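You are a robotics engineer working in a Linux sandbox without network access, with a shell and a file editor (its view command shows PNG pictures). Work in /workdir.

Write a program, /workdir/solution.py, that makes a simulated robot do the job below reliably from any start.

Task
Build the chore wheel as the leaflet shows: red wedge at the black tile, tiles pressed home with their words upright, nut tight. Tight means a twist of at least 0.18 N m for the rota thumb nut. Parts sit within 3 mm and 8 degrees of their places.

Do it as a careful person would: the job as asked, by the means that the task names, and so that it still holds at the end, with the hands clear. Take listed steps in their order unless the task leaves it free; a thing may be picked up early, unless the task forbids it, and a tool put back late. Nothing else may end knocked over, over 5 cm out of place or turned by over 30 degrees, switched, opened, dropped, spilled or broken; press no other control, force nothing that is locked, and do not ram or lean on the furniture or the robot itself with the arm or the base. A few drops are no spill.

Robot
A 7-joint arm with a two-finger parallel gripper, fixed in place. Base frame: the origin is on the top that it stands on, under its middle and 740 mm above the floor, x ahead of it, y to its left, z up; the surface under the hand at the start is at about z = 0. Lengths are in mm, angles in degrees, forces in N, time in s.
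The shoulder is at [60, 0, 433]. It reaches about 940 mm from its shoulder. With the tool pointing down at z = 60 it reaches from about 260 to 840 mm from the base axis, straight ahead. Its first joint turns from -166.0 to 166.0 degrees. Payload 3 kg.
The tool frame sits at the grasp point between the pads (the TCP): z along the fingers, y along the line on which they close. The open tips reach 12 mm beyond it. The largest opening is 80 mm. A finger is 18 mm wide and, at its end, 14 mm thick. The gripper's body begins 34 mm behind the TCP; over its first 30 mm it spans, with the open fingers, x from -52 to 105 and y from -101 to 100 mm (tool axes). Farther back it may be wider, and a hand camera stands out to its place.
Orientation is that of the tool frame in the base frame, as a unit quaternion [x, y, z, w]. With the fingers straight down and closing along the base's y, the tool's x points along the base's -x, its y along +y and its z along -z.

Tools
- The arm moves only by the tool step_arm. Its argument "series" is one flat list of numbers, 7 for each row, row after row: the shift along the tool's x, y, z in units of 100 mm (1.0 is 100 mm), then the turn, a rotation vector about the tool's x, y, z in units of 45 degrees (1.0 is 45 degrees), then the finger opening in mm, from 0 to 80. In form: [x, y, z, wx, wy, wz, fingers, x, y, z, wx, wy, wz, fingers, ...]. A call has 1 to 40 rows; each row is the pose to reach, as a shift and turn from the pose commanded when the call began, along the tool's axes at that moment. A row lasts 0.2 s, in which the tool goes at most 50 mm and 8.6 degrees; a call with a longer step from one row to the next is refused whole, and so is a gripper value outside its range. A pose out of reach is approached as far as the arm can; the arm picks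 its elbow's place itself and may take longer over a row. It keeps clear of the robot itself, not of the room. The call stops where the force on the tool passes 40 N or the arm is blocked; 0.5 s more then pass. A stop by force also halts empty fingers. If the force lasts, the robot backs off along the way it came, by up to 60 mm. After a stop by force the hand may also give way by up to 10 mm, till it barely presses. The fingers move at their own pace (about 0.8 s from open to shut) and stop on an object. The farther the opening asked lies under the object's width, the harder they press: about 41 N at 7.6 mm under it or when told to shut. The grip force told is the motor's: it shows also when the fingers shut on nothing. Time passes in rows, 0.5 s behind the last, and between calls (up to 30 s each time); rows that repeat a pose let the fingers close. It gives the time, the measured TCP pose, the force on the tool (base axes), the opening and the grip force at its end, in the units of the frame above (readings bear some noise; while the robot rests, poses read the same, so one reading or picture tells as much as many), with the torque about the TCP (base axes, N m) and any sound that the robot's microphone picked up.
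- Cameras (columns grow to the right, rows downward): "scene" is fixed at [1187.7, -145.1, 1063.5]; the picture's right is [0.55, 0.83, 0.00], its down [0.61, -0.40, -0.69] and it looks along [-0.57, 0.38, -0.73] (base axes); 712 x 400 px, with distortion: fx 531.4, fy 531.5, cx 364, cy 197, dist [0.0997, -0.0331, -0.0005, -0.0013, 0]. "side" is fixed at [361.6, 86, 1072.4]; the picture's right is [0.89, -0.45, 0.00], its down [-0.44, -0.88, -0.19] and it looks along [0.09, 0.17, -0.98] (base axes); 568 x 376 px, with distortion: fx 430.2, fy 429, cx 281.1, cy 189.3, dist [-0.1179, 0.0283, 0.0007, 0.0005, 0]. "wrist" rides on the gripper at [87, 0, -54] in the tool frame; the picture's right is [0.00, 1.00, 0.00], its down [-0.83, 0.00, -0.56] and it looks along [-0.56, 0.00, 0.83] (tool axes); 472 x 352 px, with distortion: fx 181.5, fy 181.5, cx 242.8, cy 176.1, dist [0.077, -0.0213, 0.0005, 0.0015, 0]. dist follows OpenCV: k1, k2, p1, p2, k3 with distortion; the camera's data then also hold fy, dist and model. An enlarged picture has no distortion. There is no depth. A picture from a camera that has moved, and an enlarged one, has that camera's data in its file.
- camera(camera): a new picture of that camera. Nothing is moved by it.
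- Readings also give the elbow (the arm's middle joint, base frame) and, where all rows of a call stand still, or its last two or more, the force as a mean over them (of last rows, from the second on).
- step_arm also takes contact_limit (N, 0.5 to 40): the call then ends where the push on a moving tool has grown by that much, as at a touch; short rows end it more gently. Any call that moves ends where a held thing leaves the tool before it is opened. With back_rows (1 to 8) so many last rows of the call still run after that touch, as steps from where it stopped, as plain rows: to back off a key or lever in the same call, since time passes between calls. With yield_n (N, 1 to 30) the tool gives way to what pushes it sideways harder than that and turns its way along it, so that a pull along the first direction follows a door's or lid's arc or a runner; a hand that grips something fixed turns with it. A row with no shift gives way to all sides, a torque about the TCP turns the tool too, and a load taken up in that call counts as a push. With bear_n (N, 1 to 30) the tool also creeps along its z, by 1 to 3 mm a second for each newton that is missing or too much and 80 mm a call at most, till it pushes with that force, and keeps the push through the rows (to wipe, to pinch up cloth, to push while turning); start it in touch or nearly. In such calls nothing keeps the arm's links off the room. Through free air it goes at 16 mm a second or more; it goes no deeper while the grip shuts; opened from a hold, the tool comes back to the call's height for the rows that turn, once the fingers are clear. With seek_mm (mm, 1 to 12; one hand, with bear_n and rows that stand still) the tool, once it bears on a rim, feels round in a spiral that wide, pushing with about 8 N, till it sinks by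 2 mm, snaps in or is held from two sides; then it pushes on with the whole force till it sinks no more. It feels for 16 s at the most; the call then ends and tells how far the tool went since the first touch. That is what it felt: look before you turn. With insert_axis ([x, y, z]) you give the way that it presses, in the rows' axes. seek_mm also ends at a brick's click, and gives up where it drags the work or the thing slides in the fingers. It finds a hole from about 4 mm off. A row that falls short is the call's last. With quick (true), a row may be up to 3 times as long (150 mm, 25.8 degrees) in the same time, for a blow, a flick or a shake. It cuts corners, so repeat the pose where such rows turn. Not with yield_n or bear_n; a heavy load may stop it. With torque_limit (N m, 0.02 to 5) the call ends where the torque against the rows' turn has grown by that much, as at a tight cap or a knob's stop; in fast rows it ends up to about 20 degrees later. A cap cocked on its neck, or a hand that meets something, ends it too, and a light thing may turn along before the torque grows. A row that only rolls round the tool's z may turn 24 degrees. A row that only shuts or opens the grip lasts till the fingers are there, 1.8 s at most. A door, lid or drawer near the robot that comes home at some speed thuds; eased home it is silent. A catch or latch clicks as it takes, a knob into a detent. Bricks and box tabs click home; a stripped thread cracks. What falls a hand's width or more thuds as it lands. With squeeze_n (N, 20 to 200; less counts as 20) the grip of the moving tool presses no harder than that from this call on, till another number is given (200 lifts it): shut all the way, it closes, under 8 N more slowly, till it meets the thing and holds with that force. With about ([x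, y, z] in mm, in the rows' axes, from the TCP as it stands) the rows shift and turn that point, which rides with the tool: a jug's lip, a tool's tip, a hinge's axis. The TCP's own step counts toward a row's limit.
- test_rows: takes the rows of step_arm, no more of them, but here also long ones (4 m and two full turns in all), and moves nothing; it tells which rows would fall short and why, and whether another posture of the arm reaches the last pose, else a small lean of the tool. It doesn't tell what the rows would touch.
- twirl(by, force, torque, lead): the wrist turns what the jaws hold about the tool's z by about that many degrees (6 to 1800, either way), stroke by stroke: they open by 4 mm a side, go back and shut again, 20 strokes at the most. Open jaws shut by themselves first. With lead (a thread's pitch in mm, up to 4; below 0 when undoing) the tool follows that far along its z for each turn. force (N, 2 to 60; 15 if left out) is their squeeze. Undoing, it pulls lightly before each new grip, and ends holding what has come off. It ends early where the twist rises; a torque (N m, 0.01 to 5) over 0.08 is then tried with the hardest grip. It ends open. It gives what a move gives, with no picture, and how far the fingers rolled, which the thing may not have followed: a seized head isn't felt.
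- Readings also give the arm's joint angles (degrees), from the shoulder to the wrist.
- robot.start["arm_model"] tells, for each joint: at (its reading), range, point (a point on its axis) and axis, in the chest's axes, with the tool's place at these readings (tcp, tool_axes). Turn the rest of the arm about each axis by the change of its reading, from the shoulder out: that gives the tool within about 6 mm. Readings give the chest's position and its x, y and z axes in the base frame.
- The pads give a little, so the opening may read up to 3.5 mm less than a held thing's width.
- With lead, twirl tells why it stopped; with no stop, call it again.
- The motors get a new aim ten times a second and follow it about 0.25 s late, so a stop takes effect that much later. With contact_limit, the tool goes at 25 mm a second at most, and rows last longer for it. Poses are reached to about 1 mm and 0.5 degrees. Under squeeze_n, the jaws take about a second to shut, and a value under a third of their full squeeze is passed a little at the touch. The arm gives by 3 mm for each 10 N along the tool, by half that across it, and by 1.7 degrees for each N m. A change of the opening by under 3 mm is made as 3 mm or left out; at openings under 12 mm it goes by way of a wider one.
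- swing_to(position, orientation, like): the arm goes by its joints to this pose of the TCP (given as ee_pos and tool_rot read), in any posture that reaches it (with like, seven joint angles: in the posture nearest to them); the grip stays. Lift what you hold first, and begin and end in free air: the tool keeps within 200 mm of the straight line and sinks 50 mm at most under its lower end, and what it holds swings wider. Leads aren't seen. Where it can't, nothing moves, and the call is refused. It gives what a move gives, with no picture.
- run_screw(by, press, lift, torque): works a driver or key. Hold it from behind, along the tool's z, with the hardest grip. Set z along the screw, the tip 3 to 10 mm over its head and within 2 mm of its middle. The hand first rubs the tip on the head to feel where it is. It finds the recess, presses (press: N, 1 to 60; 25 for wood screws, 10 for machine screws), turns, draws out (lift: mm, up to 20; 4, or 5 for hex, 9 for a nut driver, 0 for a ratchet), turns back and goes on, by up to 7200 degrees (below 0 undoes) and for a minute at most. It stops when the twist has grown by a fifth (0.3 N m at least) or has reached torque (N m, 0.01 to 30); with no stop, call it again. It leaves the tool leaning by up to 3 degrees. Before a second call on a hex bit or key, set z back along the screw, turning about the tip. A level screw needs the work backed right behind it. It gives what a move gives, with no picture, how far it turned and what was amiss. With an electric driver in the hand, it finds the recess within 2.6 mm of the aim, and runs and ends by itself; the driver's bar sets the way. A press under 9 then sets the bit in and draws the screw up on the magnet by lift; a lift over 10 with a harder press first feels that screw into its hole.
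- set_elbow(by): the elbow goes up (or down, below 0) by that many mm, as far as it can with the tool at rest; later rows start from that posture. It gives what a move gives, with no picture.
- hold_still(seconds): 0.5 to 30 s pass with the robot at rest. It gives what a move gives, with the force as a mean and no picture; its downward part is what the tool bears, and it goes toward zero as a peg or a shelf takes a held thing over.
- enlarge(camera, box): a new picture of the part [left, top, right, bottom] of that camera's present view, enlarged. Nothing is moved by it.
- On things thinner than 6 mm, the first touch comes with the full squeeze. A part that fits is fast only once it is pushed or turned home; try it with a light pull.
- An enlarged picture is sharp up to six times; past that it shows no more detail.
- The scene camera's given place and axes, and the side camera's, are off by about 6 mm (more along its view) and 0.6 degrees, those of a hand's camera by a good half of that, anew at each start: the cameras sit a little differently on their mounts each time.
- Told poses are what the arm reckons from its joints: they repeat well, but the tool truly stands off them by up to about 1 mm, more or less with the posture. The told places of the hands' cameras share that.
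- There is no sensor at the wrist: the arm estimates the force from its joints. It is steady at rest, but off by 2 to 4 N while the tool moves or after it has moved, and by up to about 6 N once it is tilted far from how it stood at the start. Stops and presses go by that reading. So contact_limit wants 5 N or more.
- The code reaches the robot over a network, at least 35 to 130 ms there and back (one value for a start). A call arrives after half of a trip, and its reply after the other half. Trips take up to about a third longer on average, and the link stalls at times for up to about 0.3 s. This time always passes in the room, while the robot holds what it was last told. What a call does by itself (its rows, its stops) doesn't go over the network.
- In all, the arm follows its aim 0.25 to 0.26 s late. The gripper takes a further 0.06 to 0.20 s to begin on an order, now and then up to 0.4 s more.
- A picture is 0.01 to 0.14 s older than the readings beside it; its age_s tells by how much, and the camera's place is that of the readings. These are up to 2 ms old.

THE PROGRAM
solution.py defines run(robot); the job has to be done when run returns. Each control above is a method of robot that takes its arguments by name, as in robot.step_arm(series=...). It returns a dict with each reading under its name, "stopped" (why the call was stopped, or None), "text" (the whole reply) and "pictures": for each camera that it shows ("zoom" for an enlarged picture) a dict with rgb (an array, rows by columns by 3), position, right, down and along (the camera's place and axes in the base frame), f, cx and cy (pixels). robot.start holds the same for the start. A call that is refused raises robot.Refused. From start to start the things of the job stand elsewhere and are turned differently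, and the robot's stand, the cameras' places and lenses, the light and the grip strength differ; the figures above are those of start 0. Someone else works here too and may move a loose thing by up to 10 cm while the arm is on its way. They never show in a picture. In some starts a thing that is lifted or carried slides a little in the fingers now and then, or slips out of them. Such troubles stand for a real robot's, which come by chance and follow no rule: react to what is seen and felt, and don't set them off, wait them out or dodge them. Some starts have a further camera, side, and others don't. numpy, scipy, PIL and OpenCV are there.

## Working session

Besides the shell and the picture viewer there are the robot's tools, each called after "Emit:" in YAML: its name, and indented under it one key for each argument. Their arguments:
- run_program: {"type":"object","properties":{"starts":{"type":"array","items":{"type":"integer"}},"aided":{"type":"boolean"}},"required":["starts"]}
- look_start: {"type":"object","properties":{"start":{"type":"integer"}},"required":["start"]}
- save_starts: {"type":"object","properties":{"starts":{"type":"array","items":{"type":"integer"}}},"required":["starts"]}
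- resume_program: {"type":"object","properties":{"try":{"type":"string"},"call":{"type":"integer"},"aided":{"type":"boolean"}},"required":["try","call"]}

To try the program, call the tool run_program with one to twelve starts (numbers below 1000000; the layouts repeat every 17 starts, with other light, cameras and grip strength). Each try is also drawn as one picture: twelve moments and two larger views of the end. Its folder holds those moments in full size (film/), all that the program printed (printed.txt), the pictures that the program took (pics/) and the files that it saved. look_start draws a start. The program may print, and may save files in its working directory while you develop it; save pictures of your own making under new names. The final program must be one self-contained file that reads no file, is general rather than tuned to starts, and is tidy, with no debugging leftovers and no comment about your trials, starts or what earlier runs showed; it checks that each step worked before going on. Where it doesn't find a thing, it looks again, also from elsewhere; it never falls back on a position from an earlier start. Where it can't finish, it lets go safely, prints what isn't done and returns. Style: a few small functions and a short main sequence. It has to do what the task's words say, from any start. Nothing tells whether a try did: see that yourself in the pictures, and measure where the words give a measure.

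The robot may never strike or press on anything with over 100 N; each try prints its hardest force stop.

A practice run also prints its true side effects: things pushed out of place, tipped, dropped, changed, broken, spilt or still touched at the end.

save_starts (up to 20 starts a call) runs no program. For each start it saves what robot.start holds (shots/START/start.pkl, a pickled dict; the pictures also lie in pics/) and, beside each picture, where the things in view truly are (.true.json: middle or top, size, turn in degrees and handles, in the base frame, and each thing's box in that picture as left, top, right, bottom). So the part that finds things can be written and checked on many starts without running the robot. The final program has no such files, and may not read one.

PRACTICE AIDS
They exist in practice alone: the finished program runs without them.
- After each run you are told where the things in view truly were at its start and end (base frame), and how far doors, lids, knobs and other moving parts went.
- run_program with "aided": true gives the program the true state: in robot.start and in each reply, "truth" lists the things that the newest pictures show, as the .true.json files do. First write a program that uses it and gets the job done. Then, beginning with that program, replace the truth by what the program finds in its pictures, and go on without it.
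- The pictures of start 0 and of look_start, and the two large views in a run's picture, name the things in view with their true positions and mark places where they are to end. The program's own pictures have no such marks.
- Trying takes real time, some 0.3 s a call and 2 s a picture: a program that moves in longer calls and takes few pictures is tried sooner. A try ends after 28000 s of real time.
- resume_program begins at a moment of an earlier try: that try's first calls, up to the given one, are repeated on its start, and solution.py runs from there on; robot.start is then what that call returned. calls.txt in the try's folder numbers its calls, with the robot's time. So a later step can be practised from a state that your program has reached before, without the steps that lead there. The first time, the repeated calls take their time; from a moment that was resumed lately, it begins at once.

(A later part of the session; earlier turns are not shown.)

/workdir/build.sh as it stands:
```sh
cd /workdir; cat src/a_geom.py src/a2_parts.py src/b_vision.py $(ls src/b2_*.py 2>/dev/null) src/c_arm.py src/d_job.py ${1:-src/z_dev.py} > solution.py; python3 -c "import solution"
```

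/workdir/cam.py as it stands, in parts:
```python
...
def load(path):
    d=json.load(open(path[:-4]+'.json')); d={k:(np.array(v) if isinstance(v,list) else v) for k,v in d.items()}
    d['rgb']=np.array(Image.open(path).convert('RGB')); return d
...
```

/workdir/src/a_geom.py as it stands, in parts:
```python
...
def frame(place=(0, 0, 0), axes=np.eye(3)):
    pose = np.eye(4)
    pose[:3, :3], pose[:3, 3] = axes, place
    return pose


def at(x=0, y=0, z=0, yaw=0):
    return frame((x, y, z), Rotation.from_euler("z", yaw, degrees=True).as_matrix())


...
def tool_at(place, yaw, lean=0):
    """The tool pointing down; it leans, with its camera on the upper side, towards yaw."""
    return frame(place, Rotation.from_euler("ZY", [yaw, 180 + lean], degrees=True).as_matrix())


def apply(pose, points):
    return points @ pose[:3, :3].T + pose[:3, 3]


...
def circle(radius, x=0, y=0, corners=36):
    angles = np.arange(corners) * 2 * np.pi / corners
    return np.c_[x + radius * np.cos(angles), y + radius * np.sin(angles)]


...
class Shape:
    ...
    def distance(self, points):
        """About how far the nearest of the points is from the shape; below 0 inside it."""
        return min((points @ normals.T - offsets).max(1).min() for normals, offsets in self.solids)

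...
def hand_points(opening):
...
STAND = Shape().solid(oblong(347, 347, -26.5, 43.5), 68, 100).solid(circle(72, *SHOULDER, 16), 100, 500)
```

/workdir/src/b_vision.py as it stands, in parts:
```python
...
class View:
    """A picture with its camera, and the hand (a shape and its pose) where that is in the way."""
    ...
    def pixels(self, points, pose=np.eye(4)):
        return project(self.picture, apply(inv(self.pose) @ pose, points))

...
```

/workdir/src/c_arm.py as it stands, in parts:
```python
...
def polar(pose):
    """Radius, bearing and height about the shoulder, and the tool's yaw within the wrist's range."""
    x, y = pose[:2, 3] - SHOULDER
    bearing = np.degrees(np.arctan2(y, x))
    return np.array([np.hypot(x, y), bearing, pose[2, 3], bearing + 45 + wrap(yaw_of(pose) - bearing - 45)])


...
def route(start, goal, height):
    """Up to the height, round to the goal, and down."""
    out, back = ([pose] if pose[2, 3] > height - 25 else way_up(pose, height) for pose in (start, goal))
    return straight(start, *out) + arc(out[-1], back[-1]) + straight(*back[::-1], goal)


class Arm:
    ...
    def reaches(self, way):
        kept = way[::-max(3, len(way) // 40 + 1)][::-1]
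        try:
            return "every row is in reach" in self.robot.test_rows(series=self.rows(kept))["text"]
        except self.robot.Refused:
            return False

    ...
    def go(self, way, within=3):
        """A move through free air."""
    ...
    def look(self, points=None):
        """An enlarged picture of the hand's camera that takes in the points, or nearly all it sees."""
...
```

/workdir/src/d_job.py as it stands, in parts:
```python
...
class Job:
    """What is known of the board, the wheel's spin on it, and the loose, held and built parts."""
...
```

View /workdir/runs/017_start0/film.png

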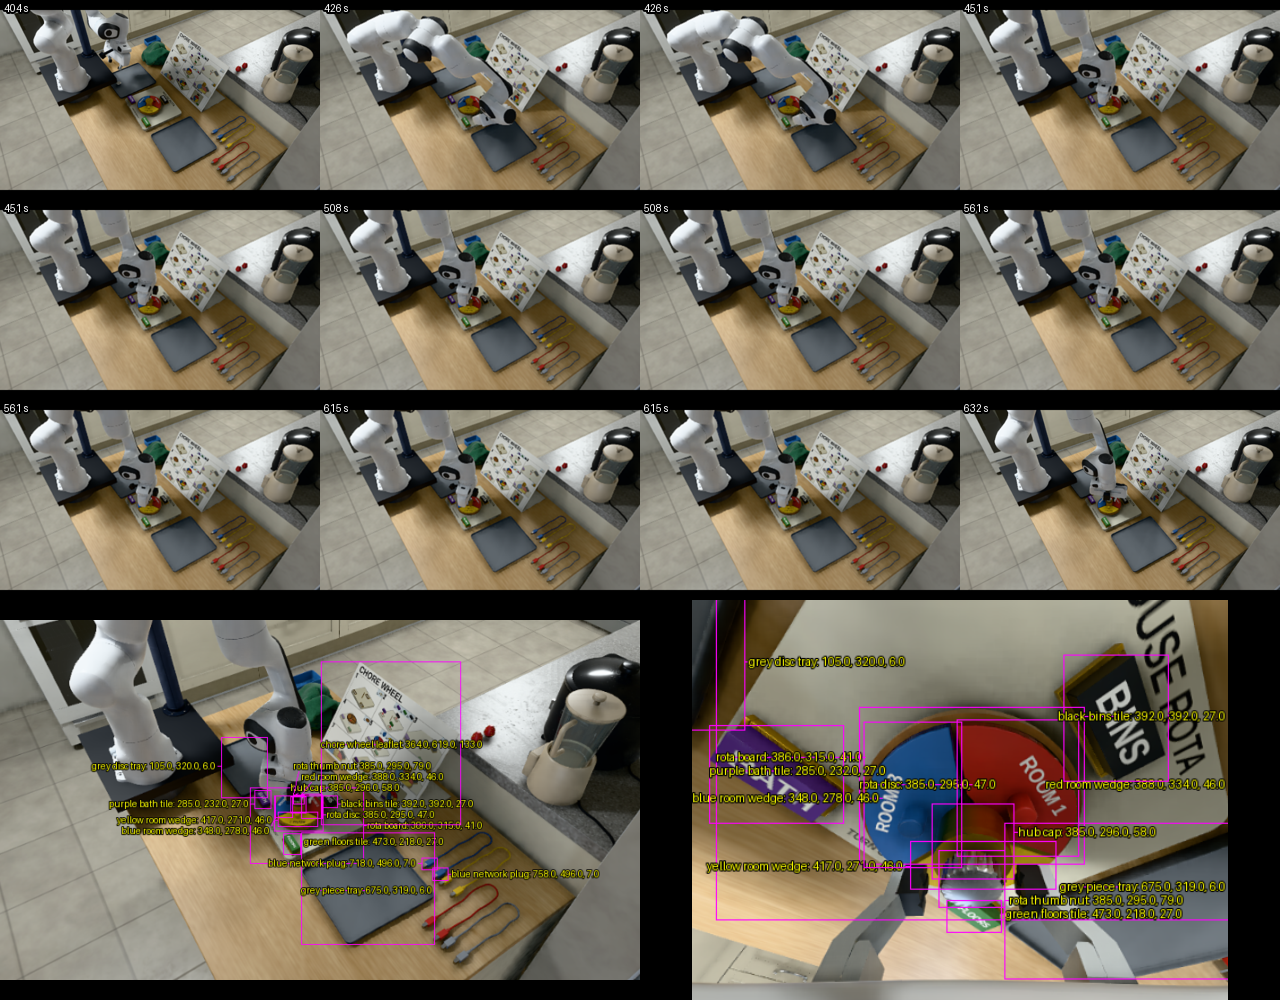

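```bash
cd /workdir && python3 - <<'E'
from PIL import Image
import json,pickle
print(Image.open('runs/017_start0/pics/333_zoom.png').size, json.load(open('runs/017_start0/pics/333_zoom.json')))
s=pickle.load(open('shots/0/start.pkl','rb')); print({k:[ (a,getattr(b,'shape',b)) for a,b in v.items()] for k,v in s['pictures'].items()})
E
cat > src/z_collect.py <<'E'


import pickle
def _pose(t):
    return at(*t['centre'][:2],t.get('foot_top_z',[0])[0],t.get('yaw',0))@at(0,-40.2 if 'wedge' in t['name'] else -20 if 'board' in t['name'] else 0)
class _R:
    def __init__(s,r): s.r=r
    def __getattr__(s,k): return getattr(s.r,k)
    def enlarge(s,**k):
        x=s.r.enlarge(**k); s.truth=x.get('truth'); return x
def overlook(job, spot, reach=190):
    arm=job.arm
    bearing = polar(frame(spot))[1]
    for turn, lean in ((0, 28), (80, 28), (150, 28), (0, 0), (-70, 28)):
        tool = tool_at((0, 0, 0), bearing + turn, lean)
        camera = tool @ arm.camera
        sight = camera[:3, :3] @ [0, -0.11, 1]
        tool[:3, 3] = spot + sight / sight[2] * (295 + camera[2, 3]) - camera[:3, 3]
        way = route(arm.aim, tool, 300)
        if STAND.distance(apply(tool, hand_points(80))) > 25 and arm.reaches(way):
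            arm.go(way, within=10)
            print('overlook', spot, turn, lean, arm.reply['joint angles'])
            return arm.look(spot + np.c_[circle(reach, corners=8), np.zeros(8)])
    print('no overlook',spot)
def run(robot):
    robot=_R(robot); job=Job(robot); out=dict(start={k:v for k,v in robot.start.items()},views=[])
    for t in robot.start['truth']:
        if t['name']=='rota board': job.board=_pose(t)
        if 'leaflet' in t['name']: leaf=t
    v=View(robot.start['pictures']['scene']); p=v.pixels(np.array([leaf['centre']]))[0]
    try:
        out['leaflet']=robot.enlarge(camera='scene',box=[int(max(0,p[0]-125)),int(max(0,p[1]-90)),int(min(v.rgb.shape[1],p[0]+125)),int(min(v.rgb.shape[0],p[1]+90))])['pictures']['zoom']
    except Exception as e: print(e)
    for x in (0,-270,270):
        v=overlook(job,apply(job.board,np.array([x,20.,0])))
        if v: out['views'].append((v.picture,v.pose,job.arm.pose,robot.truth,x))
    pickle.dump(out,open('survey.pkl','wb'))
E
sh build.sh src/z_collect.py
```

```text
(472, 351) {'position': [114.4, 175.5, 249.3], 'right': [-0.9865, -0.1634, 0.0011], 'down': [-0.1581, 0.956, 0.247], 'along': [-0.0414, 0.2435, -0.969], 'f': 224.6, 'cx': 244.9, 'cy': 207.7, 'age_s': 0.126}
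{'scene': [('position', (3,)), ('right', (3,)), ('down', (3,)), ('along', (3,)), ('f', 531.4), ('cx', 364.0), ('cy', 197.0), ('fy', 531.5), ('dist', (5,)), ('model', 'radial'), ('age_s', 0.127), ('rgb', (400, 712, 3))], 'wrist': [('position', (3,)), ('right', (3,)), ('down', (3,)), ('along', (3,)), ('f', 181.5), ('cx', 242.8), ('cy', 176.1), ('fy', 181.5), ('dist', (5,)), ('model', 'radial'), ('age_s', 0.116), ('rgb', (352, 472, 3))], 'side': [('position', (3,)), ('right', (3,)), ('down', (3,)), ('along', (3,)), ('f', 430.2), ('cx', 281.1), ('cy', 189.3), ('fy', 429.0), ('dist', (5,)), ('model', 'radial'), ('age_s', 0.104), ('rgb', (376, 568, 3))]}
```

Emit:
run_program:
  starts: [17,18,19,20,21,22,23,24,25,29,32,33]
  aided: true

```text
start 17: the program crashed; ended at 0 s after 0 calls; force stops 0; side effects: none; picture: runs/018_start17/film.png
truly, at the start (base frame, mm): rota board middle [387.0, 318.0, 41.0], turned -4.0 degrees; nylon spacer middle [173.0, 238.0, 9.0], turned 180.0 degrees; rota disc middle [105.0, 365.0, 23.0], turned 0.0 degrees; hub cap middle [37.0, 238.0, 17.0], turned -180.0 degrees; red room wedge middle [629.0, 241.0, 17.0], turned -4.0 degrees; yellow room wedge middle [640.0, 403.0, 17.0], turned -4.0 degrees; blue room wedge middle [635.0, 322.0, 17.0], turned -4.0 degrees; rota thumb nut middle [105.0, 238.0, 12.0], turned -180.0 degrees; black bins tile middle [739.0, 229.0, 13.0], turned 86.0 degrees; green floors tile middle [750.0, 400.0, 13.0], turned 86.0 degrees; purple bath tile middle [744.0, 315.0, 13.0], turned 86.0 degrees
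truly, at the end (base frame, mm): rota board middle [387.0, 318.0, 41.0], turned -4.0 degrees; nylon spacer middle [173.0, 238.0, 9.0], turned 180.0 degrees; rota disc middle [105.0, 365.0, 23.0], turned 0.0 degrees; hub cap middle [37.0, 238.0, 17.0], turned -180.0 degrees; red room wedge middle [629.0, 241.0, 17.0], turned -4.0 degrees; yellow room wedge middle [640.0, 403.0, 17.0], turned -4.0 degrees; blue room wedge middle [635.0, 322.0, 17.0], turned -4.0 degrees; rota thumb nut middle [105.0, 238.0, 12.0], turned -180.0 degrees; black bins tile middle [739.0, 229.0, 13.0], turned 86.0 degrees; green floors tile middle [750.0, 400.0, 13.0], turned 86.0 degrees; purple bath tile middle [744.0, 315.0, 13.0], turned 86.0 degrees
Traceback (most recent call last):
  File "solution.py", line 831, in run
    v=View(robot.start['pictures']['scene']); p=v.pixels(np.array([leaf['centre']]))[0]
                                                                   ^^^^
UnboundLocalError: cannot access local variable 'leaf' where it is not associated with a value

start 18: the program ran to its end; ended at 18 s after 10 calls; force stops 0; side effects: none; picture: runs/018_start18/film.png
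truly, at the start (base frame, mm): rota board middle [303.0, 305.0, 41.0], turned 1.0 degrees; nylon spacer middle [76.0, 242.0, 9.0], turned -179.0 degrees; rota disc middle [6.0, 368.0, 23.0], turned 1.0 degrees; hub cap middle [-60.0, 239.0, 17.0], turned -179.0 degrees; red room wedge middle [535.0, 239.0, 17.0], turned 0.0 degrees; yellow room wedge middle [535.0, 401.0, 17.0], turned 0.0 degrees; blue room wedge middle [535.0, 320.0, 17.0], turned 0.0 degrees; rota thumb nut middle [8.0, 241.0, 12.0], turned -179.0 degrees; black bins tile middle [645.0, 234.0, 13.0], turned 90.0 degrees; green floors tile middle [645.0, 406.0, 13.0], turned 90.0 degrees; purple bath tile middle [645.0, 320.0, 13.0], turned 90.0 degrees; green t-shirt middle [-79.0, 588.0, 46.0], its own corners (two of the hem, then the upper outer ends) [[-36.0, 687.0, 2.0], [-55.0, 655.0, 2.0], [-119.0, 685.0, 31.0], [-105.0, 685.0, 4.0]], the middle of its top edge [-100.0, 530.0, 79.0], 12% lying open; grey disc tray middle [7.0, 323.0, 6.0], turned 1.0 degrees; chore wheel leaflet middle [352.0, 612.0, 133.0], turned 2.0 degrees
truly, at the end (base frame, mm): rota board middle [303.0, 305.0, 41.0], turned 1.0 degrees; nylon spacer middle [76.0, 242.0, 9.0], turned -179.0 degrees; rota disc middle [6.0, 368.0, 23.0], turned 1.0 degrees; hub cap middle [-60.0, 239.0, 17.0], turned -179.0 degrees; red room wedge middle [535.0, 239.0, 17.0], turned 0.0 degrees; yellow room wedge middle [535.0, 401.0, 17.0], turned 0.0 degrees; blue room wedge middle [535.0, 320.0, 17.0], turned 0.0 degrees; rota thumb nut middle [8.0, 241.0, 12.0], turned -179.0 degrees; black bins tile middle [645.0, 234.0, 13.0], turned 90.0 degrees; green floors tile middle [645.0, 406.0, 13.0], turned 90.0 degrees; purple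 bath tile middle [645.0, 320.0, 13.0], turned 90.0 degrees; grey piece tray middle [575.0, 320.0, 6.0], turned 0.0 degrees; red network plug middle [746.0, 382.0, 7.0], turned -32.0 degrees; blue network plug middle [618.0, 497.0, 7.0], turned -157.0 degrees; blue network plug middle [658.0, 497.0, 7.0], turned 29.0 degrees; yellow network plug middle [682.0, 497.0, 7.0], turned -96.0 degrees
overlook [303. 305.   0.] 0 28 [64.9, 9.4, -13.7, 125.7, 1.9, 73.1, -1.3]
overlook [ 33.04112231 300.28785026   0.        ] 0 28 [83.7, -4.5, 11.4, 143.3, 0.8, 69.1, -0.9]
overlook [572.95887769 309.71214974   0.        ] 0 28 [40.8, 47.4, -15.1, 66.3, 9.4, 95.7, -5.1]

start 19: the program ran to its end; ended at 17 s after 11 calls; force stops 0; side effects: none; picture: runs/018_start19/film.png
truly, at the start (base frame, mm): rota board middle [383.0, 291.0, 41.0], turned -4.0 degrees; nylon spacer middle [174.0, 244.0, 9.0], turned -177.0 degrees; rota disc middle [100.0, 368.0, 23.0], turned 3.0 degrees; hub cap middle [38.0, 238.0, 17.0], turned -177.0 degrees; red room wedge middle [632.0, 234.0, 17.0], turned 1.0 degrees; yellow room wedge middle [629.0, 395.0, 17.0], turned 1.0 degrees; blue room wedge middle [631.0, 314.0, 17.0], turned 1.0 degrees; rota thumb nut middle [106.0, 241.0, 12.0], turned -177.0 degrees; black bins tile middle [742.0, 230.0, 13.0], turned 91.0 degrees; green floors tile middle [739.0, 402.0, 13.0], turned 91.0 degrees; purple bath tile middle [741.0, 316.0, 13.0], turned 91.0 degrees; green t-shirt middle [21.0, 588.0, 46.0], its own corners (two of the hem, then the upper outer ends) [[64.0, 687.0, 2.0], [46.0, 655.0, 2.0], [-18.0, 686.0, 31.0], [-4.0, 685.0, 4.0]], the middle of its top edge [0.0, 530.0, 79.0], 12% lying open; grey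 disc tray middle [102.0, 323.0, 6.0], turned 3.0 degrees; chore wheel leaflet middle [446.0, 587.0, 133.0], turned 2.0 degrees
truly, at the end (base frame, mm): rota board middle [383.0, 291.0, 41.0], turned -4.0 degrees; nylon spacer middle [174.0, 244.0, 9.0], turned -177.0 degrees; rota disc middle [100.0, 368.0, 23.0], turned 3.0 degrees; hub cap middle [38.0, 238.0, 17.0], turned -177.0 degrees; red room wedge middle [632.0, 234.0, 17.0], turned 1.0 degrees; yellow room wedge middle [629.0, 395.0, 17.0], turned 1.0 degrees; blue room wedge middle [631.0, 314.0, 17.0], turned 1.0 degrees; rota thumb nut middle [106.0, 241.0, 12.0], turned -177.0 degrees; black bins tile middle [742.0, 230.0, 13.0], turned 91.0 degrees; green floors tile middle [739.0, 402.0, 13.0], turned 91.0 degrees; purple bath tile middle [741.0, 316.0, 13.0], turned 91.0 degrees; grey piece tray middle [671.0, 315.0, 6.0], turned 1.0 degrees; blue network plug middle [718.0, 496.0, 7.0], turned -157.0 degrees; blue network plug middle [758.0, 496.0, 7.0], turned 29.0 degrees; red network plug middle [846.0, 381.0, 7.0], turned -32.0 degrees; yellow network plug middle [782.0, 496.0, 7.0], turned -96.0 degrees
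overlook [383. 291.   0.] 0 28 [51.2, 16.0, -9.7, 116.2, 2.5, 75.9, -1.9]
overlook [113.65770643 309.83424791   0.        ] 0 28 [68.6, -2.2, 11.5, 140.7, 0.3, 69.4, -0.1]
overlook [652.34229357 272.16575209   0.        ] 80 28 [44.2, 34.7, -10.4, 90.2, -21.7, 67.4, -59.2]

start 20: the program ran to its end; ended at 16 s after 10 calls; force stops 0; side effects: none; picture: runs/018_start20/film.png
truly, at the start (base frame, mm): rota board middle [325.0, 289.0, 41.0], turned -1.0 degrees; nylon spacer middle [123.0, 238.0, 9.0], turned 180.0 degrees; rota disc middle [55.0, 365.0, 23.0], turned 0.0 degrees; hub cap middle [-13.0, 238.0, 17.0], turned 180.0 degrees; red room wedge middle [577.0, 234.0, 17.0], turned -6.0 degrees; yellow room wedge middle [594.0, 396.0, 17.0], turned -6.0 degrees; blue room wedge middle [585.0, 315.0, 17.0], turned -6.0 degrees; rota thumb nut middle [55.0, 238.0, 12.0], turned 180.0 degrees; black bins tile middle [686.0, 218.0, 13.0], turned 84.0 degrees; green floors tile middle [703.0, 389.0, 13.0], turned 84.0 degrees; purple bath tile middle [695.0, 303.0, 13.0], turned 84.0 degrees; grey piece tray middle [625.0, 310.0, 6.0], turned -6.0 degrees; chore wheel leaflet middle [388.0, 603.0, 133.0], turned -1.0 degrees; blue network plug middle [668.0, 496.0, 7.0], turned -157.0 degrees; blue network plug middle [708.0, 496.0, 7.0], turned 29.0 degrees; yellow network plug middle [732.0, 496.0, 7.0], turned -96.0 degrees
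truly, at the end (base frame, mm): rota board middle [325.0, 289.0, 41.0], turned -1.0 degrees; nylon spacer middle [123.0, 238.0, 9.0], turned 180.0 degrees; rota disc middle [55.0, 365.0, 23.0], turned 0.0 degrees; hub cap middle [-13.0, 238.0, 17.0], turned 180.0 degrees; red room wedge middle [577.0, 234.0, 17.0], turned -6.0 degrees; yellow room wedge middle [594.0, 396.0, 17.0], turned -6.0 degrees; blue room wedge middle [585.0, 315.0, 17.0], turned -6.0 degrees; rota thumb nut middle [55.0, 238.0, 12.0], turned 180.0 degrees; black bins tile middle [686.0, 218.0, 13.0], turned 84.0 degrees; green floors tile middle [703.0, 389.0, 13.0], turned 84.0 degrees; purple bath tile middle [695.0, 303.0, 13.0], turned 84.0 degrees; grey piece tray middle [625.0, 310.0, 6.0], turned -6.0 degrees; red network plug middle [796.0, 381.0, 7.0], turned -32.0 degrees; blue network plug middle [668.0, 496.0, 7.0], turned -157.0 degrees; blue network plug middle [708.0, 496.0, 7.0], turned 29.0 degrees; red network plug middle [836.0, 381.0, 7.0], turned -59.0 degrees
overlook [325. 289.   0.] 0 28 [38.3, 9.5, 9.4, 125.5, -1.5, 73.0, 1.6]
overlook [ 55.04112231 293.71214974   0.        ] 0 28 [58.8, -6.5, 32.1, 144.6, 3.2, 69.1, -3.2]
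overlook [594.95887769 284.28785026   0.        ] 0 28 [27.1, 47.9, 1.3, 63.5, -0.7, 96.5, 0.1]

start 21: the program crashed; ended at 0 s after 0 calls; force stops 0; side effects: none; picture: runs/018_start21/film.png
truly, at the start (base frame, mm): rota board middle [393.0, 310.0, 41.0], turned -1.0 degrees; nylon spacer middle [183.0, 237.0, 9.0], turned -177.0 degrees; rota disc middle [108.0, 360.0, 23.0], turned 3.0 degrees; hub cap middle [47.0, 230.0, 17.0], turned -177.0 degrees; red room wedge middle [635.0, 239.0, 17.0], turned 0.0 degrees; yellow room wedge middle [635.0, 401.0, 17.0], turned 0.0 degrees; blue room wedge middle [635.0, 320.0, 17.0], turned 0.0 degrees; rota thumb nut middle [115.0, 234.0, 12.0], turned -177.0 degrees; black bins tile middle [745.0, 234.0, 13.0], turned 90.0 degrees; green floors tile middle [745.0, 406.0, 13.0], turned 90.0 degrees; purple bath tile middle [745.0, 320.0, 13.0], turned 90.0 degrees
truly, at the end (base frame, mm): rota board middle [393.0, 310.0, 41.0], turned -1.0 degrees; nylon spacer middle [183.0, 237.0, 9.0], turned -177.0 degrees; rota disc middle [108.0, 360.0, 23.0], turned 3.0 degrees; hub cap middle [47.0, 230.0, 17.0], turned -177.0 degrees; red room wedge middle [635.0, 239.0, 17.0], turned 0.0 degrees; yellow room wedge middle [635.0, 401.0, 17.0], turned 0.0 degrees; blue room wedge middle [635.0, 320.0, 17.0], turned 0.0 degrees; rota thumb nut middle [115.0, 234.0, 12.0], turned -177.0 degrees; black bins tile middle [745.0, 234.0, 13.0], turned 90.0 degrees; green floors tile middle [745.0, 406.0, 13.0], turned 90.0 degrees; purple bath tile middle [745.0, 320.0, 13.0], turned 90.0 degrees
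Traceback (most recent call last):
  File "solution.py", line 831, in run
    v=View(robot.start['pictures']['scene']); p=v.pixels(np.array([leaf['centre']]))[0]
                                                                   ^^^^
UnboundLocalError: cannot access local variable 'leaf' where it is not associated with a value

start 22: the program crashed; ended at 0 s after 0 calls; force stops 0; side effects: none; picture: runs/018_start22/film.png
truly, at the start (base frame, mm): rota board middle [376.0, 334.0, 41.0], turned 0.0 degrees; nylon spacer middle [173.0, 238.0, 9.0], turned 180.0 degrees; rota disc middle [105.0, 365.0, 23.0], turned 0.0 degrees; hub cap middle [37.0, 238.0, 17.0], turned 180.0 degrees; red room wedge middle [631.0, 241.0, 17.0], turned -1.0 degrees; yellow room wedge middle [634.0, 403.0, 17.0], turned -1.0 degrees; blue room wedge middle [632.0, 322.0, 17.0], turned -1.0 degrees; rota thumb nut middle [105.0, 238.0, 12.0], turned 180.0 degrees; black bins tile middle [740.0, 233.0, 13.0], turned 89.0 degrees; green floors tile middle [744.0, 405.0, 13.0], turned 89.0 degrees; purple bath tile middle [742.0, 319.0, 13.0], turned 89.0 degrees
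truly, at the end (base frame, mm): rota board middle [376.0, 334.0, 41.0], turned 0.0 degrees; nylon spacer middle [173.0, 238.0, 9.0], turned 180.0 degrees; rota disc middle [105.0, 365.0, 23.0], turned 0.0 degrees; hub cap middle [37.0, 238.0, 17.0], turned 180.0 degrees; red room wedge middle [631.0, 241.0, 17.0], turned -1.0 degrees; yellow room wedge middle [634.0, 403.0, 17.0], turned -1.0 degrees; blue room wedge middle [632.0, 322.0, 17.0], turned -1.0 degrees; rota thumb nut middle [105.0, 238.0, 12.0], turned 180.0 degrees; black bins tile middle [740.0, 233.0, 13.0], turned 89.0 degrees; green floors tile middle [744.0, 405.0, 13.0], turned 89.0 degrees; purple bath tile middle [742.0, 319.0, 13.0], turned 89.0 degrees
Traceback (most recent call last):
  File "solution.py", line 831, in run
    v=View(robot.start['pictures']['scene']); p=v.pixels(np.array([leaf['centre']]))[0]
                                                                   ^^^^
UnboundLocalError: cannot access local variable 'leaf' where it is not associated with a value

start 23: the program crashed; ended at 0 s after 0 calls; force stops 0; side effects: none; picture: runs/018_start23/film.png
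truly, at the start (base frame, mm): rota board middle [298.0, 302.0, 41.0], turned -3.0 degrees; nylon spacer middle [73.0, 238.0, 9.0], turned 180.0 degrees; rota disc middle [5.0, 365.0, 23.0], turned 0.0 degrees; hub cap middle [-63.0, 238.0, 17.0], turned 180.0 degrees; red room wedge middle [535.0, 239.0, 17.0], turned 0.0 degrees; yellow room wedge middle [535.0, 401.0, 17.0], turned 0.0 degrees; blue room wedge middle [535.0, 320.0, 17.0], turned 0.0 degrees; rota thumb nut middle [5.0, 238.0, 12.0], turned 180.0 degrees; black bins tile middle [645.0, 234.0, 13.0], turned 90.0 degrees; green floors tile middle [645.0, 406.0, 13.0], turned 90.0 degrees; purple bath tile middle [645.0, 320.0, 13.0], turned 90.0 degrees
truly, at the end (base frame, mm): rota board middle [298.0, 302.0, 41.0], turned -3.0 degrees; nylon spacer middle [73.0, 238.0, 9.0], turned 180.0 degrees; rota disc middle [5.0, 365.0, 23.0], turned 0.0 degrees; hub cap middle [-63.0, 238.0, 17.0], turned 180.0 degrees; red room wedge middle [535.0, 239.0, 17.0], turned 0.0 degrees; yellow room wedge middle [535.0, 401.0, 17.0], turned 0.0 degrees; blue room wedge middle [535.0, 320.0, 17.0], turned 0.0 degrees; rota thumb nut middle [5.0, 238.0, 12.0], turned 180.0 degrees; black bins tile middle [645.0, 234.0, 13.0], turned 90.0 degrees; green floors tile middle [645.0, 406.0, 13.0], turned 90.0 degrees; purple bath tile middle [645.0, 320.0, 13.0], turned 90.0 degrees
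Traceback (most recent call last):
  File "solution.py", line 831, in run
    v=View(robot.start['pictures']['scene']); p=v.pixels(np.array([leaf['centre']]))[0]
                                                                   ^^^^
UnboundLocalError: cannot access local variable 'leaf' where it is not associated with a value

start 24: the program ran to its end; ended at 16 s after 11 calls; force stops 0; side effects: none; picture: runs/018_start24/film.png
truly, at the start (base frame, mm): rota board middle [392.0, 300.0, 41.0], turned 1.0 degrees; nylon spacer middle [188.0, 241.0, 9.0], turned -180.0 degrees; rota disc middle [120.0, 368.0, 23.0], turned 0.0 degrees; hub cap middle [52.0, 240.0, 17.0], turned -180.0 degrees; red room wedge middle [626.0, 239.0, 17.0], turned 0.0 degrees; yellow room wedge middle [626.0, 401.0, 17.0], turned 0.0 degrees; blue room wedge middle [626.0, 320.0, 17.0], turned 0.0 degrees; rota thumb nut middle [120.0, 241.0, 12.0], turned -180.0 degrees; black bins tile middle [736.0, 234.0, 13.0], turned 90.0 degrees; green floors tile middle [736.0, 406.0, 13.0], turned 90.0 degrees; purple bath tile middle [736.0, 320.0, 13.0], turned 90.0 degrees; chore wheel leaflet middle [421.0, 580.0, 133.0], turned -2.0 degrees; grey disc tray middle [120.0, 323.0, 6.0], turned 0.0 degrees; grey piece tray middle [666.0, 320.0, 6.0], turned 0.0 degrees
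truly, at the end (base frame, mm): rota board middle [392.0, 300.0, 41.0], turned 1.0 degrees; nylon spacer middle [188.0, 241.0, 9.0], turned -180.0 degrees; rota disc middle [120.0, 368.0, 23.0], turned 0.0 degrees; hub cap middle [52.0, 240.0, 17.0], turned -180.0 degrees; red room wedge middle [626.0, 239.0, 17.0], turned 0.0 degrees; yellow room wedge middle [626.0, 401.0, 17.0], turned 0.0 degrees; blue room wedge middle [626.0, 320.0, 17.0], turned 0.0 degrees; rota thumb nut middle [120.0, 241.0, 12.0], turned -180.0 degrees; black bins tile middle [736.0, 234.0, 13.0], turned 90.0 degrees; green floors tile middle [736.0, 406.0, 13.0], turned 90.0 degrees; purple bath tile middle [736.0, 320.0, 13.0], turned 90.0 degrees; grey piece tray middle [666.0, 320.0, 6.0], turned 0.0 degrees; blue network plug middle [718.0, 496.0, 7.0], turned -157.0 degrees; blue network plug middle [758.0, 496.0, 7.0], turned 29.0 degrees; yellow network plug middle [782.0, 496.0, 7.0], turned -96.0 degrees; red network plug middle [846.0, 381.0, 7.0], turned -32.0 degrees
overlook [392. 300.   0.] 0 28 [43.5, 17.8, -1.5, 113.2, 0.4, 76.9, -0.5]
overlook [122.04112231 295.28785026   0.        ] 0 28 [59.9, -4.2, 18.0, 142.9, 1.2, 69.1, -1.3]
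overlook [661.95887769 304.71214974   0.        ] 80 28 [37.7, 38.5, 0.1, 82.9, -27.8, 71.5, -57.0]

start 25: the program crashed; ended at 0 s after 0 calls; force stops 0; side effects: none; picture: runs/018_start25/film.png
truly, at the start (base frame, mm): rota board middle [326.0, 316.0, 41.0], turned 2.0 degrees; nylon spacer middle [123.0, 238.0, 9.0], turned 180.0 degrees; rota disc middle [55.0, 365.0, 23.0], turned 0.0 degrees; hub cap middle [-13.0, 238.0, 17.0], turned -180.0 degrees; red room wedge middle [598.0, 231.0, 17.0], turned 6.0 degrees; yellow room wedge middle [580.0, 392.0, 17.0], turned 6.0 degrees; blue room wedge middle [589.0, 311.0, 17.0], turned 6.0 degrees; rota thumb nut middle [55.0, 238.0, 12.0], turned -180.0 degrees; black bins tile middle [708.0, 237.0, 13.0], turned 96.0 degrees; green floors tile middle [689.0, 408.0, 13.0], turned 96.0 degrees; purple bath tile middle [698.0, 323.0, 13.0], turned 96.0 degrees
truly, at the end (base frame, mm): rota board middle [326.0, 316.0, 41.0], turned 2.0 degrees; nylon spacer middle [123.0, 238.0, 9.0], turned 180.0 degrees; rota disc middle [55.0, 365.0, 23.0], turned 0.0 degrees; hub cap middle [-13.0, 238.0, 17.0], turned -180.0 degrees; red room wedge middle [598.0, 231.0, 17.0], turned 6.0 degrees; yellow room wedge middle [580.0, 392.0, 17.0], turned 6.0 degrees; blue room wedge middle [589.0, 311.0, 17.0], turned 6.0 degrees; rota thumb nut middle [55.0, 238.0, 12.0], turned -180.0 degrees; black bins tile middle [708.0, 237.0, 13.0], turned 96.0 degrees; green floors tile middle [689.0, 408.0, 13.0], turned 96.0 degrees; purple bath tile middle [698.0, 323.0, 13.0], turned 96.0 degrees
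Traceback (most recent call last):
  File "solution.py", line 831, in run
    v=View(robot.start['pictures']['scene']); p=v.pixels(np.array([leaf['centre']]))[0]
                                                                   ^^^^
UnboundLocalError: cannot access local variable 'leaf' where it is not associated with a value

start 29: the program ran to its end; ended at 18 s after 10 calls; force stops 0; side effects: none; picture: runs/018_start29/film.png
truly, at the start (base frame, mm): rota board middle [251.0, -242.0, 41.0], turned -97.0 degrees; nylon spacer middle [188.0, -23.0, 9.0], turned 90.0 degrees; rota disc middle [315.0, 45.0, 23.0], turned -90.0 degrees; hub cap middle [188.0, 113.0, 17.0], turned 90.0 degrees; red room wedge middle [184.0, -486.0, 17.0], turned -90.0 degrees; yellow room wedge middle [346.0, -486.0, 17.0], turned -90.0 degrees; blue room wedge middle [265.0, -486.0, 17.0], turned -90.0 degrees; rota thumb nut middle [188.0, 45.0, 12.0], turned 90.0 degrees; black bins tile middle [179.0, -596.0, 13.0], turned 0.0 degrees; green floors tile middle [351.0, -596.0, 13.0], turned 0.0 degrees; purple bath tile middle [265.0, -596.0, 13.0], turned 0.0 degrees; chore wheel leaflet middle [543.0, -284.0, 133.0], turned -87.0 degrees; green t-shirt middle [538.0, 129.0, 46.0], its own corners (two of the hem, then the upper outer ends) [[637.0, 87.0, 2.0], [605.0, 105.0, 2.0], [635.0, 169.0, 31.0], [634.0, 155.0, 4.0]], the middle of its top edge [480.0, 151.0, 79.0], 12% lying open; grey disc tray middle [270.0, 45.0, 6.0], turned -90.0 degrees; hulled strawberry middle [740.0, -400.0, 187.0], turned 90.0 degrees; hulled strawberry middle [790.0, -400.0, 187.0], turned 90.0 degrees
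truly, at the end (base frame, mm): rota board middle [251.0, -242.0, 41.0], turned -97.0 degrees; nylon spacer middle [188.0, -23.0, 9.0], turned 90.0 degrees; rota disc middle [315.0, 45.0, 23.0], turned -90.0 degrees; hub cap middle [188.0, 113.0, 17.0], turned 90.0 degrees; red room wedge middle [184.0, -486.0, 17.0], turned -90.0 degrees; yellow room wedge middle [346.0, -486.0, 17.0], turned -90.0 degrees; blue room wedge middle [265.0, -486.0, 17.0], turned -90.0 degrees; rota thumb nut middle [188.0, 45.0, 12.0], turned 90.0 degrees; black bins tile middle [179.0, -596.0, 13.0], turned 0.0 degrees; green floors tile middle [351.0, -596.0, 13.0], turned 0.0 degrees; purple bath tile middle [265.0, -596.0, 13.0], turned 0.0 degrees; grey piece tray middle [265.0, -526.0, 6.0], turned -90.0 degrees; red network plug middle [332.0, -696.0, 7.0], turned -122.0 degrees; red network plug middle [332.0, -736.0, 7.0], turned -149.0 degrees; blue network plug middle [447.0, -568.0, 7.0], turned 113.0 degrees; blue network plug middle [447.0, -608.0, 7.0], turned -61.0 degrees
overlook [ 251. -242.    0.] 0 28 [7.8, -6.5, -59.4, 142.0, -5.0, 69.3, 4.7]
overlook [283.90472272  25.98746094   0.        ] 0 28 [36.0, -19.7, -30.4, 156.7, -9.0, 68.8, 8.1]
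overlook [ 218.09527728 -509.98746094    0.        ] 0 28 [-33.3, 44.8, -51.8, 89.0, 27.9, 91.5, -18.6]

start 32: the program crashed; ended at 0 s after 0 calls; force stops 0; side effects: none; picture: runs/018_start32/film.png
truly, at the start (base frame, mm): rota board middle [261.0, -383.0, 41.0], turned -86.0 degrees; nylon spacer middle [188.0, -173.0, 9.0], turned 90.0 degrees; rota disc middle [315.0, -105.0, 23.0], turned -90.0 degrees; hub cap middle [188.0, -37.0, 17.0], turned 90.0 degrees; red room wedge middle [190.0, -635.0, 17.0], turned -90.0 degrees; yellow room wedge middle [352.0, -635.0, 17.0], turned -90.0 degrees; blue room wedge middle [271.0, -635.0, 17.0], turned -90.0 degrees; rota thumb nut middle [188.0, -105.0, 12.0], turned 90.0 degrees; black bins tile middle [184.0, -745.0, 13.0], turned 0.0 degrees; green floors tile middle [356.0, -745.0, 13.0], turned 0.0 degrees; purple bath tile middle [270.0, -745.0, 13.0], turned 0.0 degrees
truly, at the end (base frame, mm): rota board middle [261.0, -383.0, 41.0], turned -86.0 degrees; nylon spacer middle [188.0, -173.0, 9.0], turned 90.0 degrees; rota disc middle [315.0, -105.0, 23.0], turned -90.0 degrees; hub cap middle [188.0, -37.0, 17.0], turned 90.0 degrees; red room wedge middle [190.0, -635.0, 17.0], turned -90.0 degrees; yellow room wedge middle [352.0, -635.0, 17.0], turned -90.0 degrees; blue room wedge middle [271.0, -635.0, 17.0], turned -90.0 degrees; rota thumb nut middle [188.0, -105.0, 12.0], turned 90.0 degrees; black bins tile middle [184.0, -745.0, 13.0], turned 0.0 degrees; green floors tile middle [356.0, -745.0, 13.0], turned 0.0 degrees; purple bath tile middle [270.0, -745.0, 13.0], turned 0.0 degrees
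Traceback (most recent call last):
  File "solution.py", line 831, in run
    v=View(robot.start['pictures']['scene']); p=v.pixels(np.array([leaf['centre']]))[0]
                                                                   ^^^^
UnboundLocalError: cannot access local variable 'leaf' where it is not associated with a value

start 33: the program crashed; ended at 0 s after 0 calls; force stops 0; side effects: none; picture: runs/018_start33/film.png
truly, at the start (base frame, mm): rota board middle [315.0, -248.0, 41.0], turned -90.0 degrees; nylon spacer middle [235.0, -30.0, 9.0], turned 87.0 degrees; rota disc middle [366.0, 32.0, 23.0], turned -93.0 degrees; hub cap middle [243.0, 106.0, 17.0], turned 87.0 degrees; red room wedge middle [240.0, -483.0, 17.0], turned -90.0 degrees; yellow room wedge middle [402.0, -482.0, 17.0], turned -90.0 degrees; blue room wedge middle [321.0, -482.0, 17.0], turned -90.0 degrees; rota thumb nut middle [239.0, 38.0, 12.0], turned 87.0 degrees; black bins tile middle [235.0, -593.0, 13.0], turned 0.0 degrees; green floors tile middle [407.0, -592.0, 13.0], turned 0.0 degrees; purple bath tile middle [321.0, -592.0, 13.0], turned 0.0 degrees; grey piece tray middle [321.0, -522.0, 6.0], turned -90.0 degrees
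truly, at the end (base frame, mm): rota board middle [315.0, -248.0, 41.0], turned -90.0 degrees; nylon spacer middle [235.0, -30.0, 9.0], turned 87.0 degrees; rota disc middle [366.0, 32.0, 23.0], turned -93.0 degrees; hub cap middle [243.0, 106.0, 17.0], turned 87.0 degrees; red room wedge middle [240.0, -483.0, 17.0], turned -90.0 degrees; yellow room wedge middle [402.0, -482.0, 17.0], turned -90.0 degrees; blue room wedge middle [321.0, -482.0, 17.0], turned -90.0 degrees; rota thumb nut middle [239.0, 38.0, 12.0], turned 87.0 degrees; black bins tile middle [235.0, -593.0, 13.0], turned 0.0 degrees; green floors tile middle [407.0, -592.0, 13.0], turned 0.0 degrees; purple bath tile middle [321.0, -592.0, 13.0], turned 0.0 degrees; grey piece tray middle [321.0, -522.0, 6.0], turned -90.0 degrees
Traceback (most recent call last):
  File "solution.py", line 831, in run
    v=View(robot.start['pictures']['scene']); p=v.pixels(np.array([leaf['centre']]))[0]
                                                                   ^^^^
UnboundLocalError: cannot access local variable 'leaf' where it is not associated with a value
```

```bash
cd /workdir && sed -i "s/p=v.pixels(np.array(\[leaf\['centre'\]\]))\[0\]/p=v.pixels(np.array([[20,290,133.]]),job.board)[0]/; s/            print('overlook'.*//" src/z_collect.py && sh build.sh src/z_collect.py
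```

```text
(no output)
```

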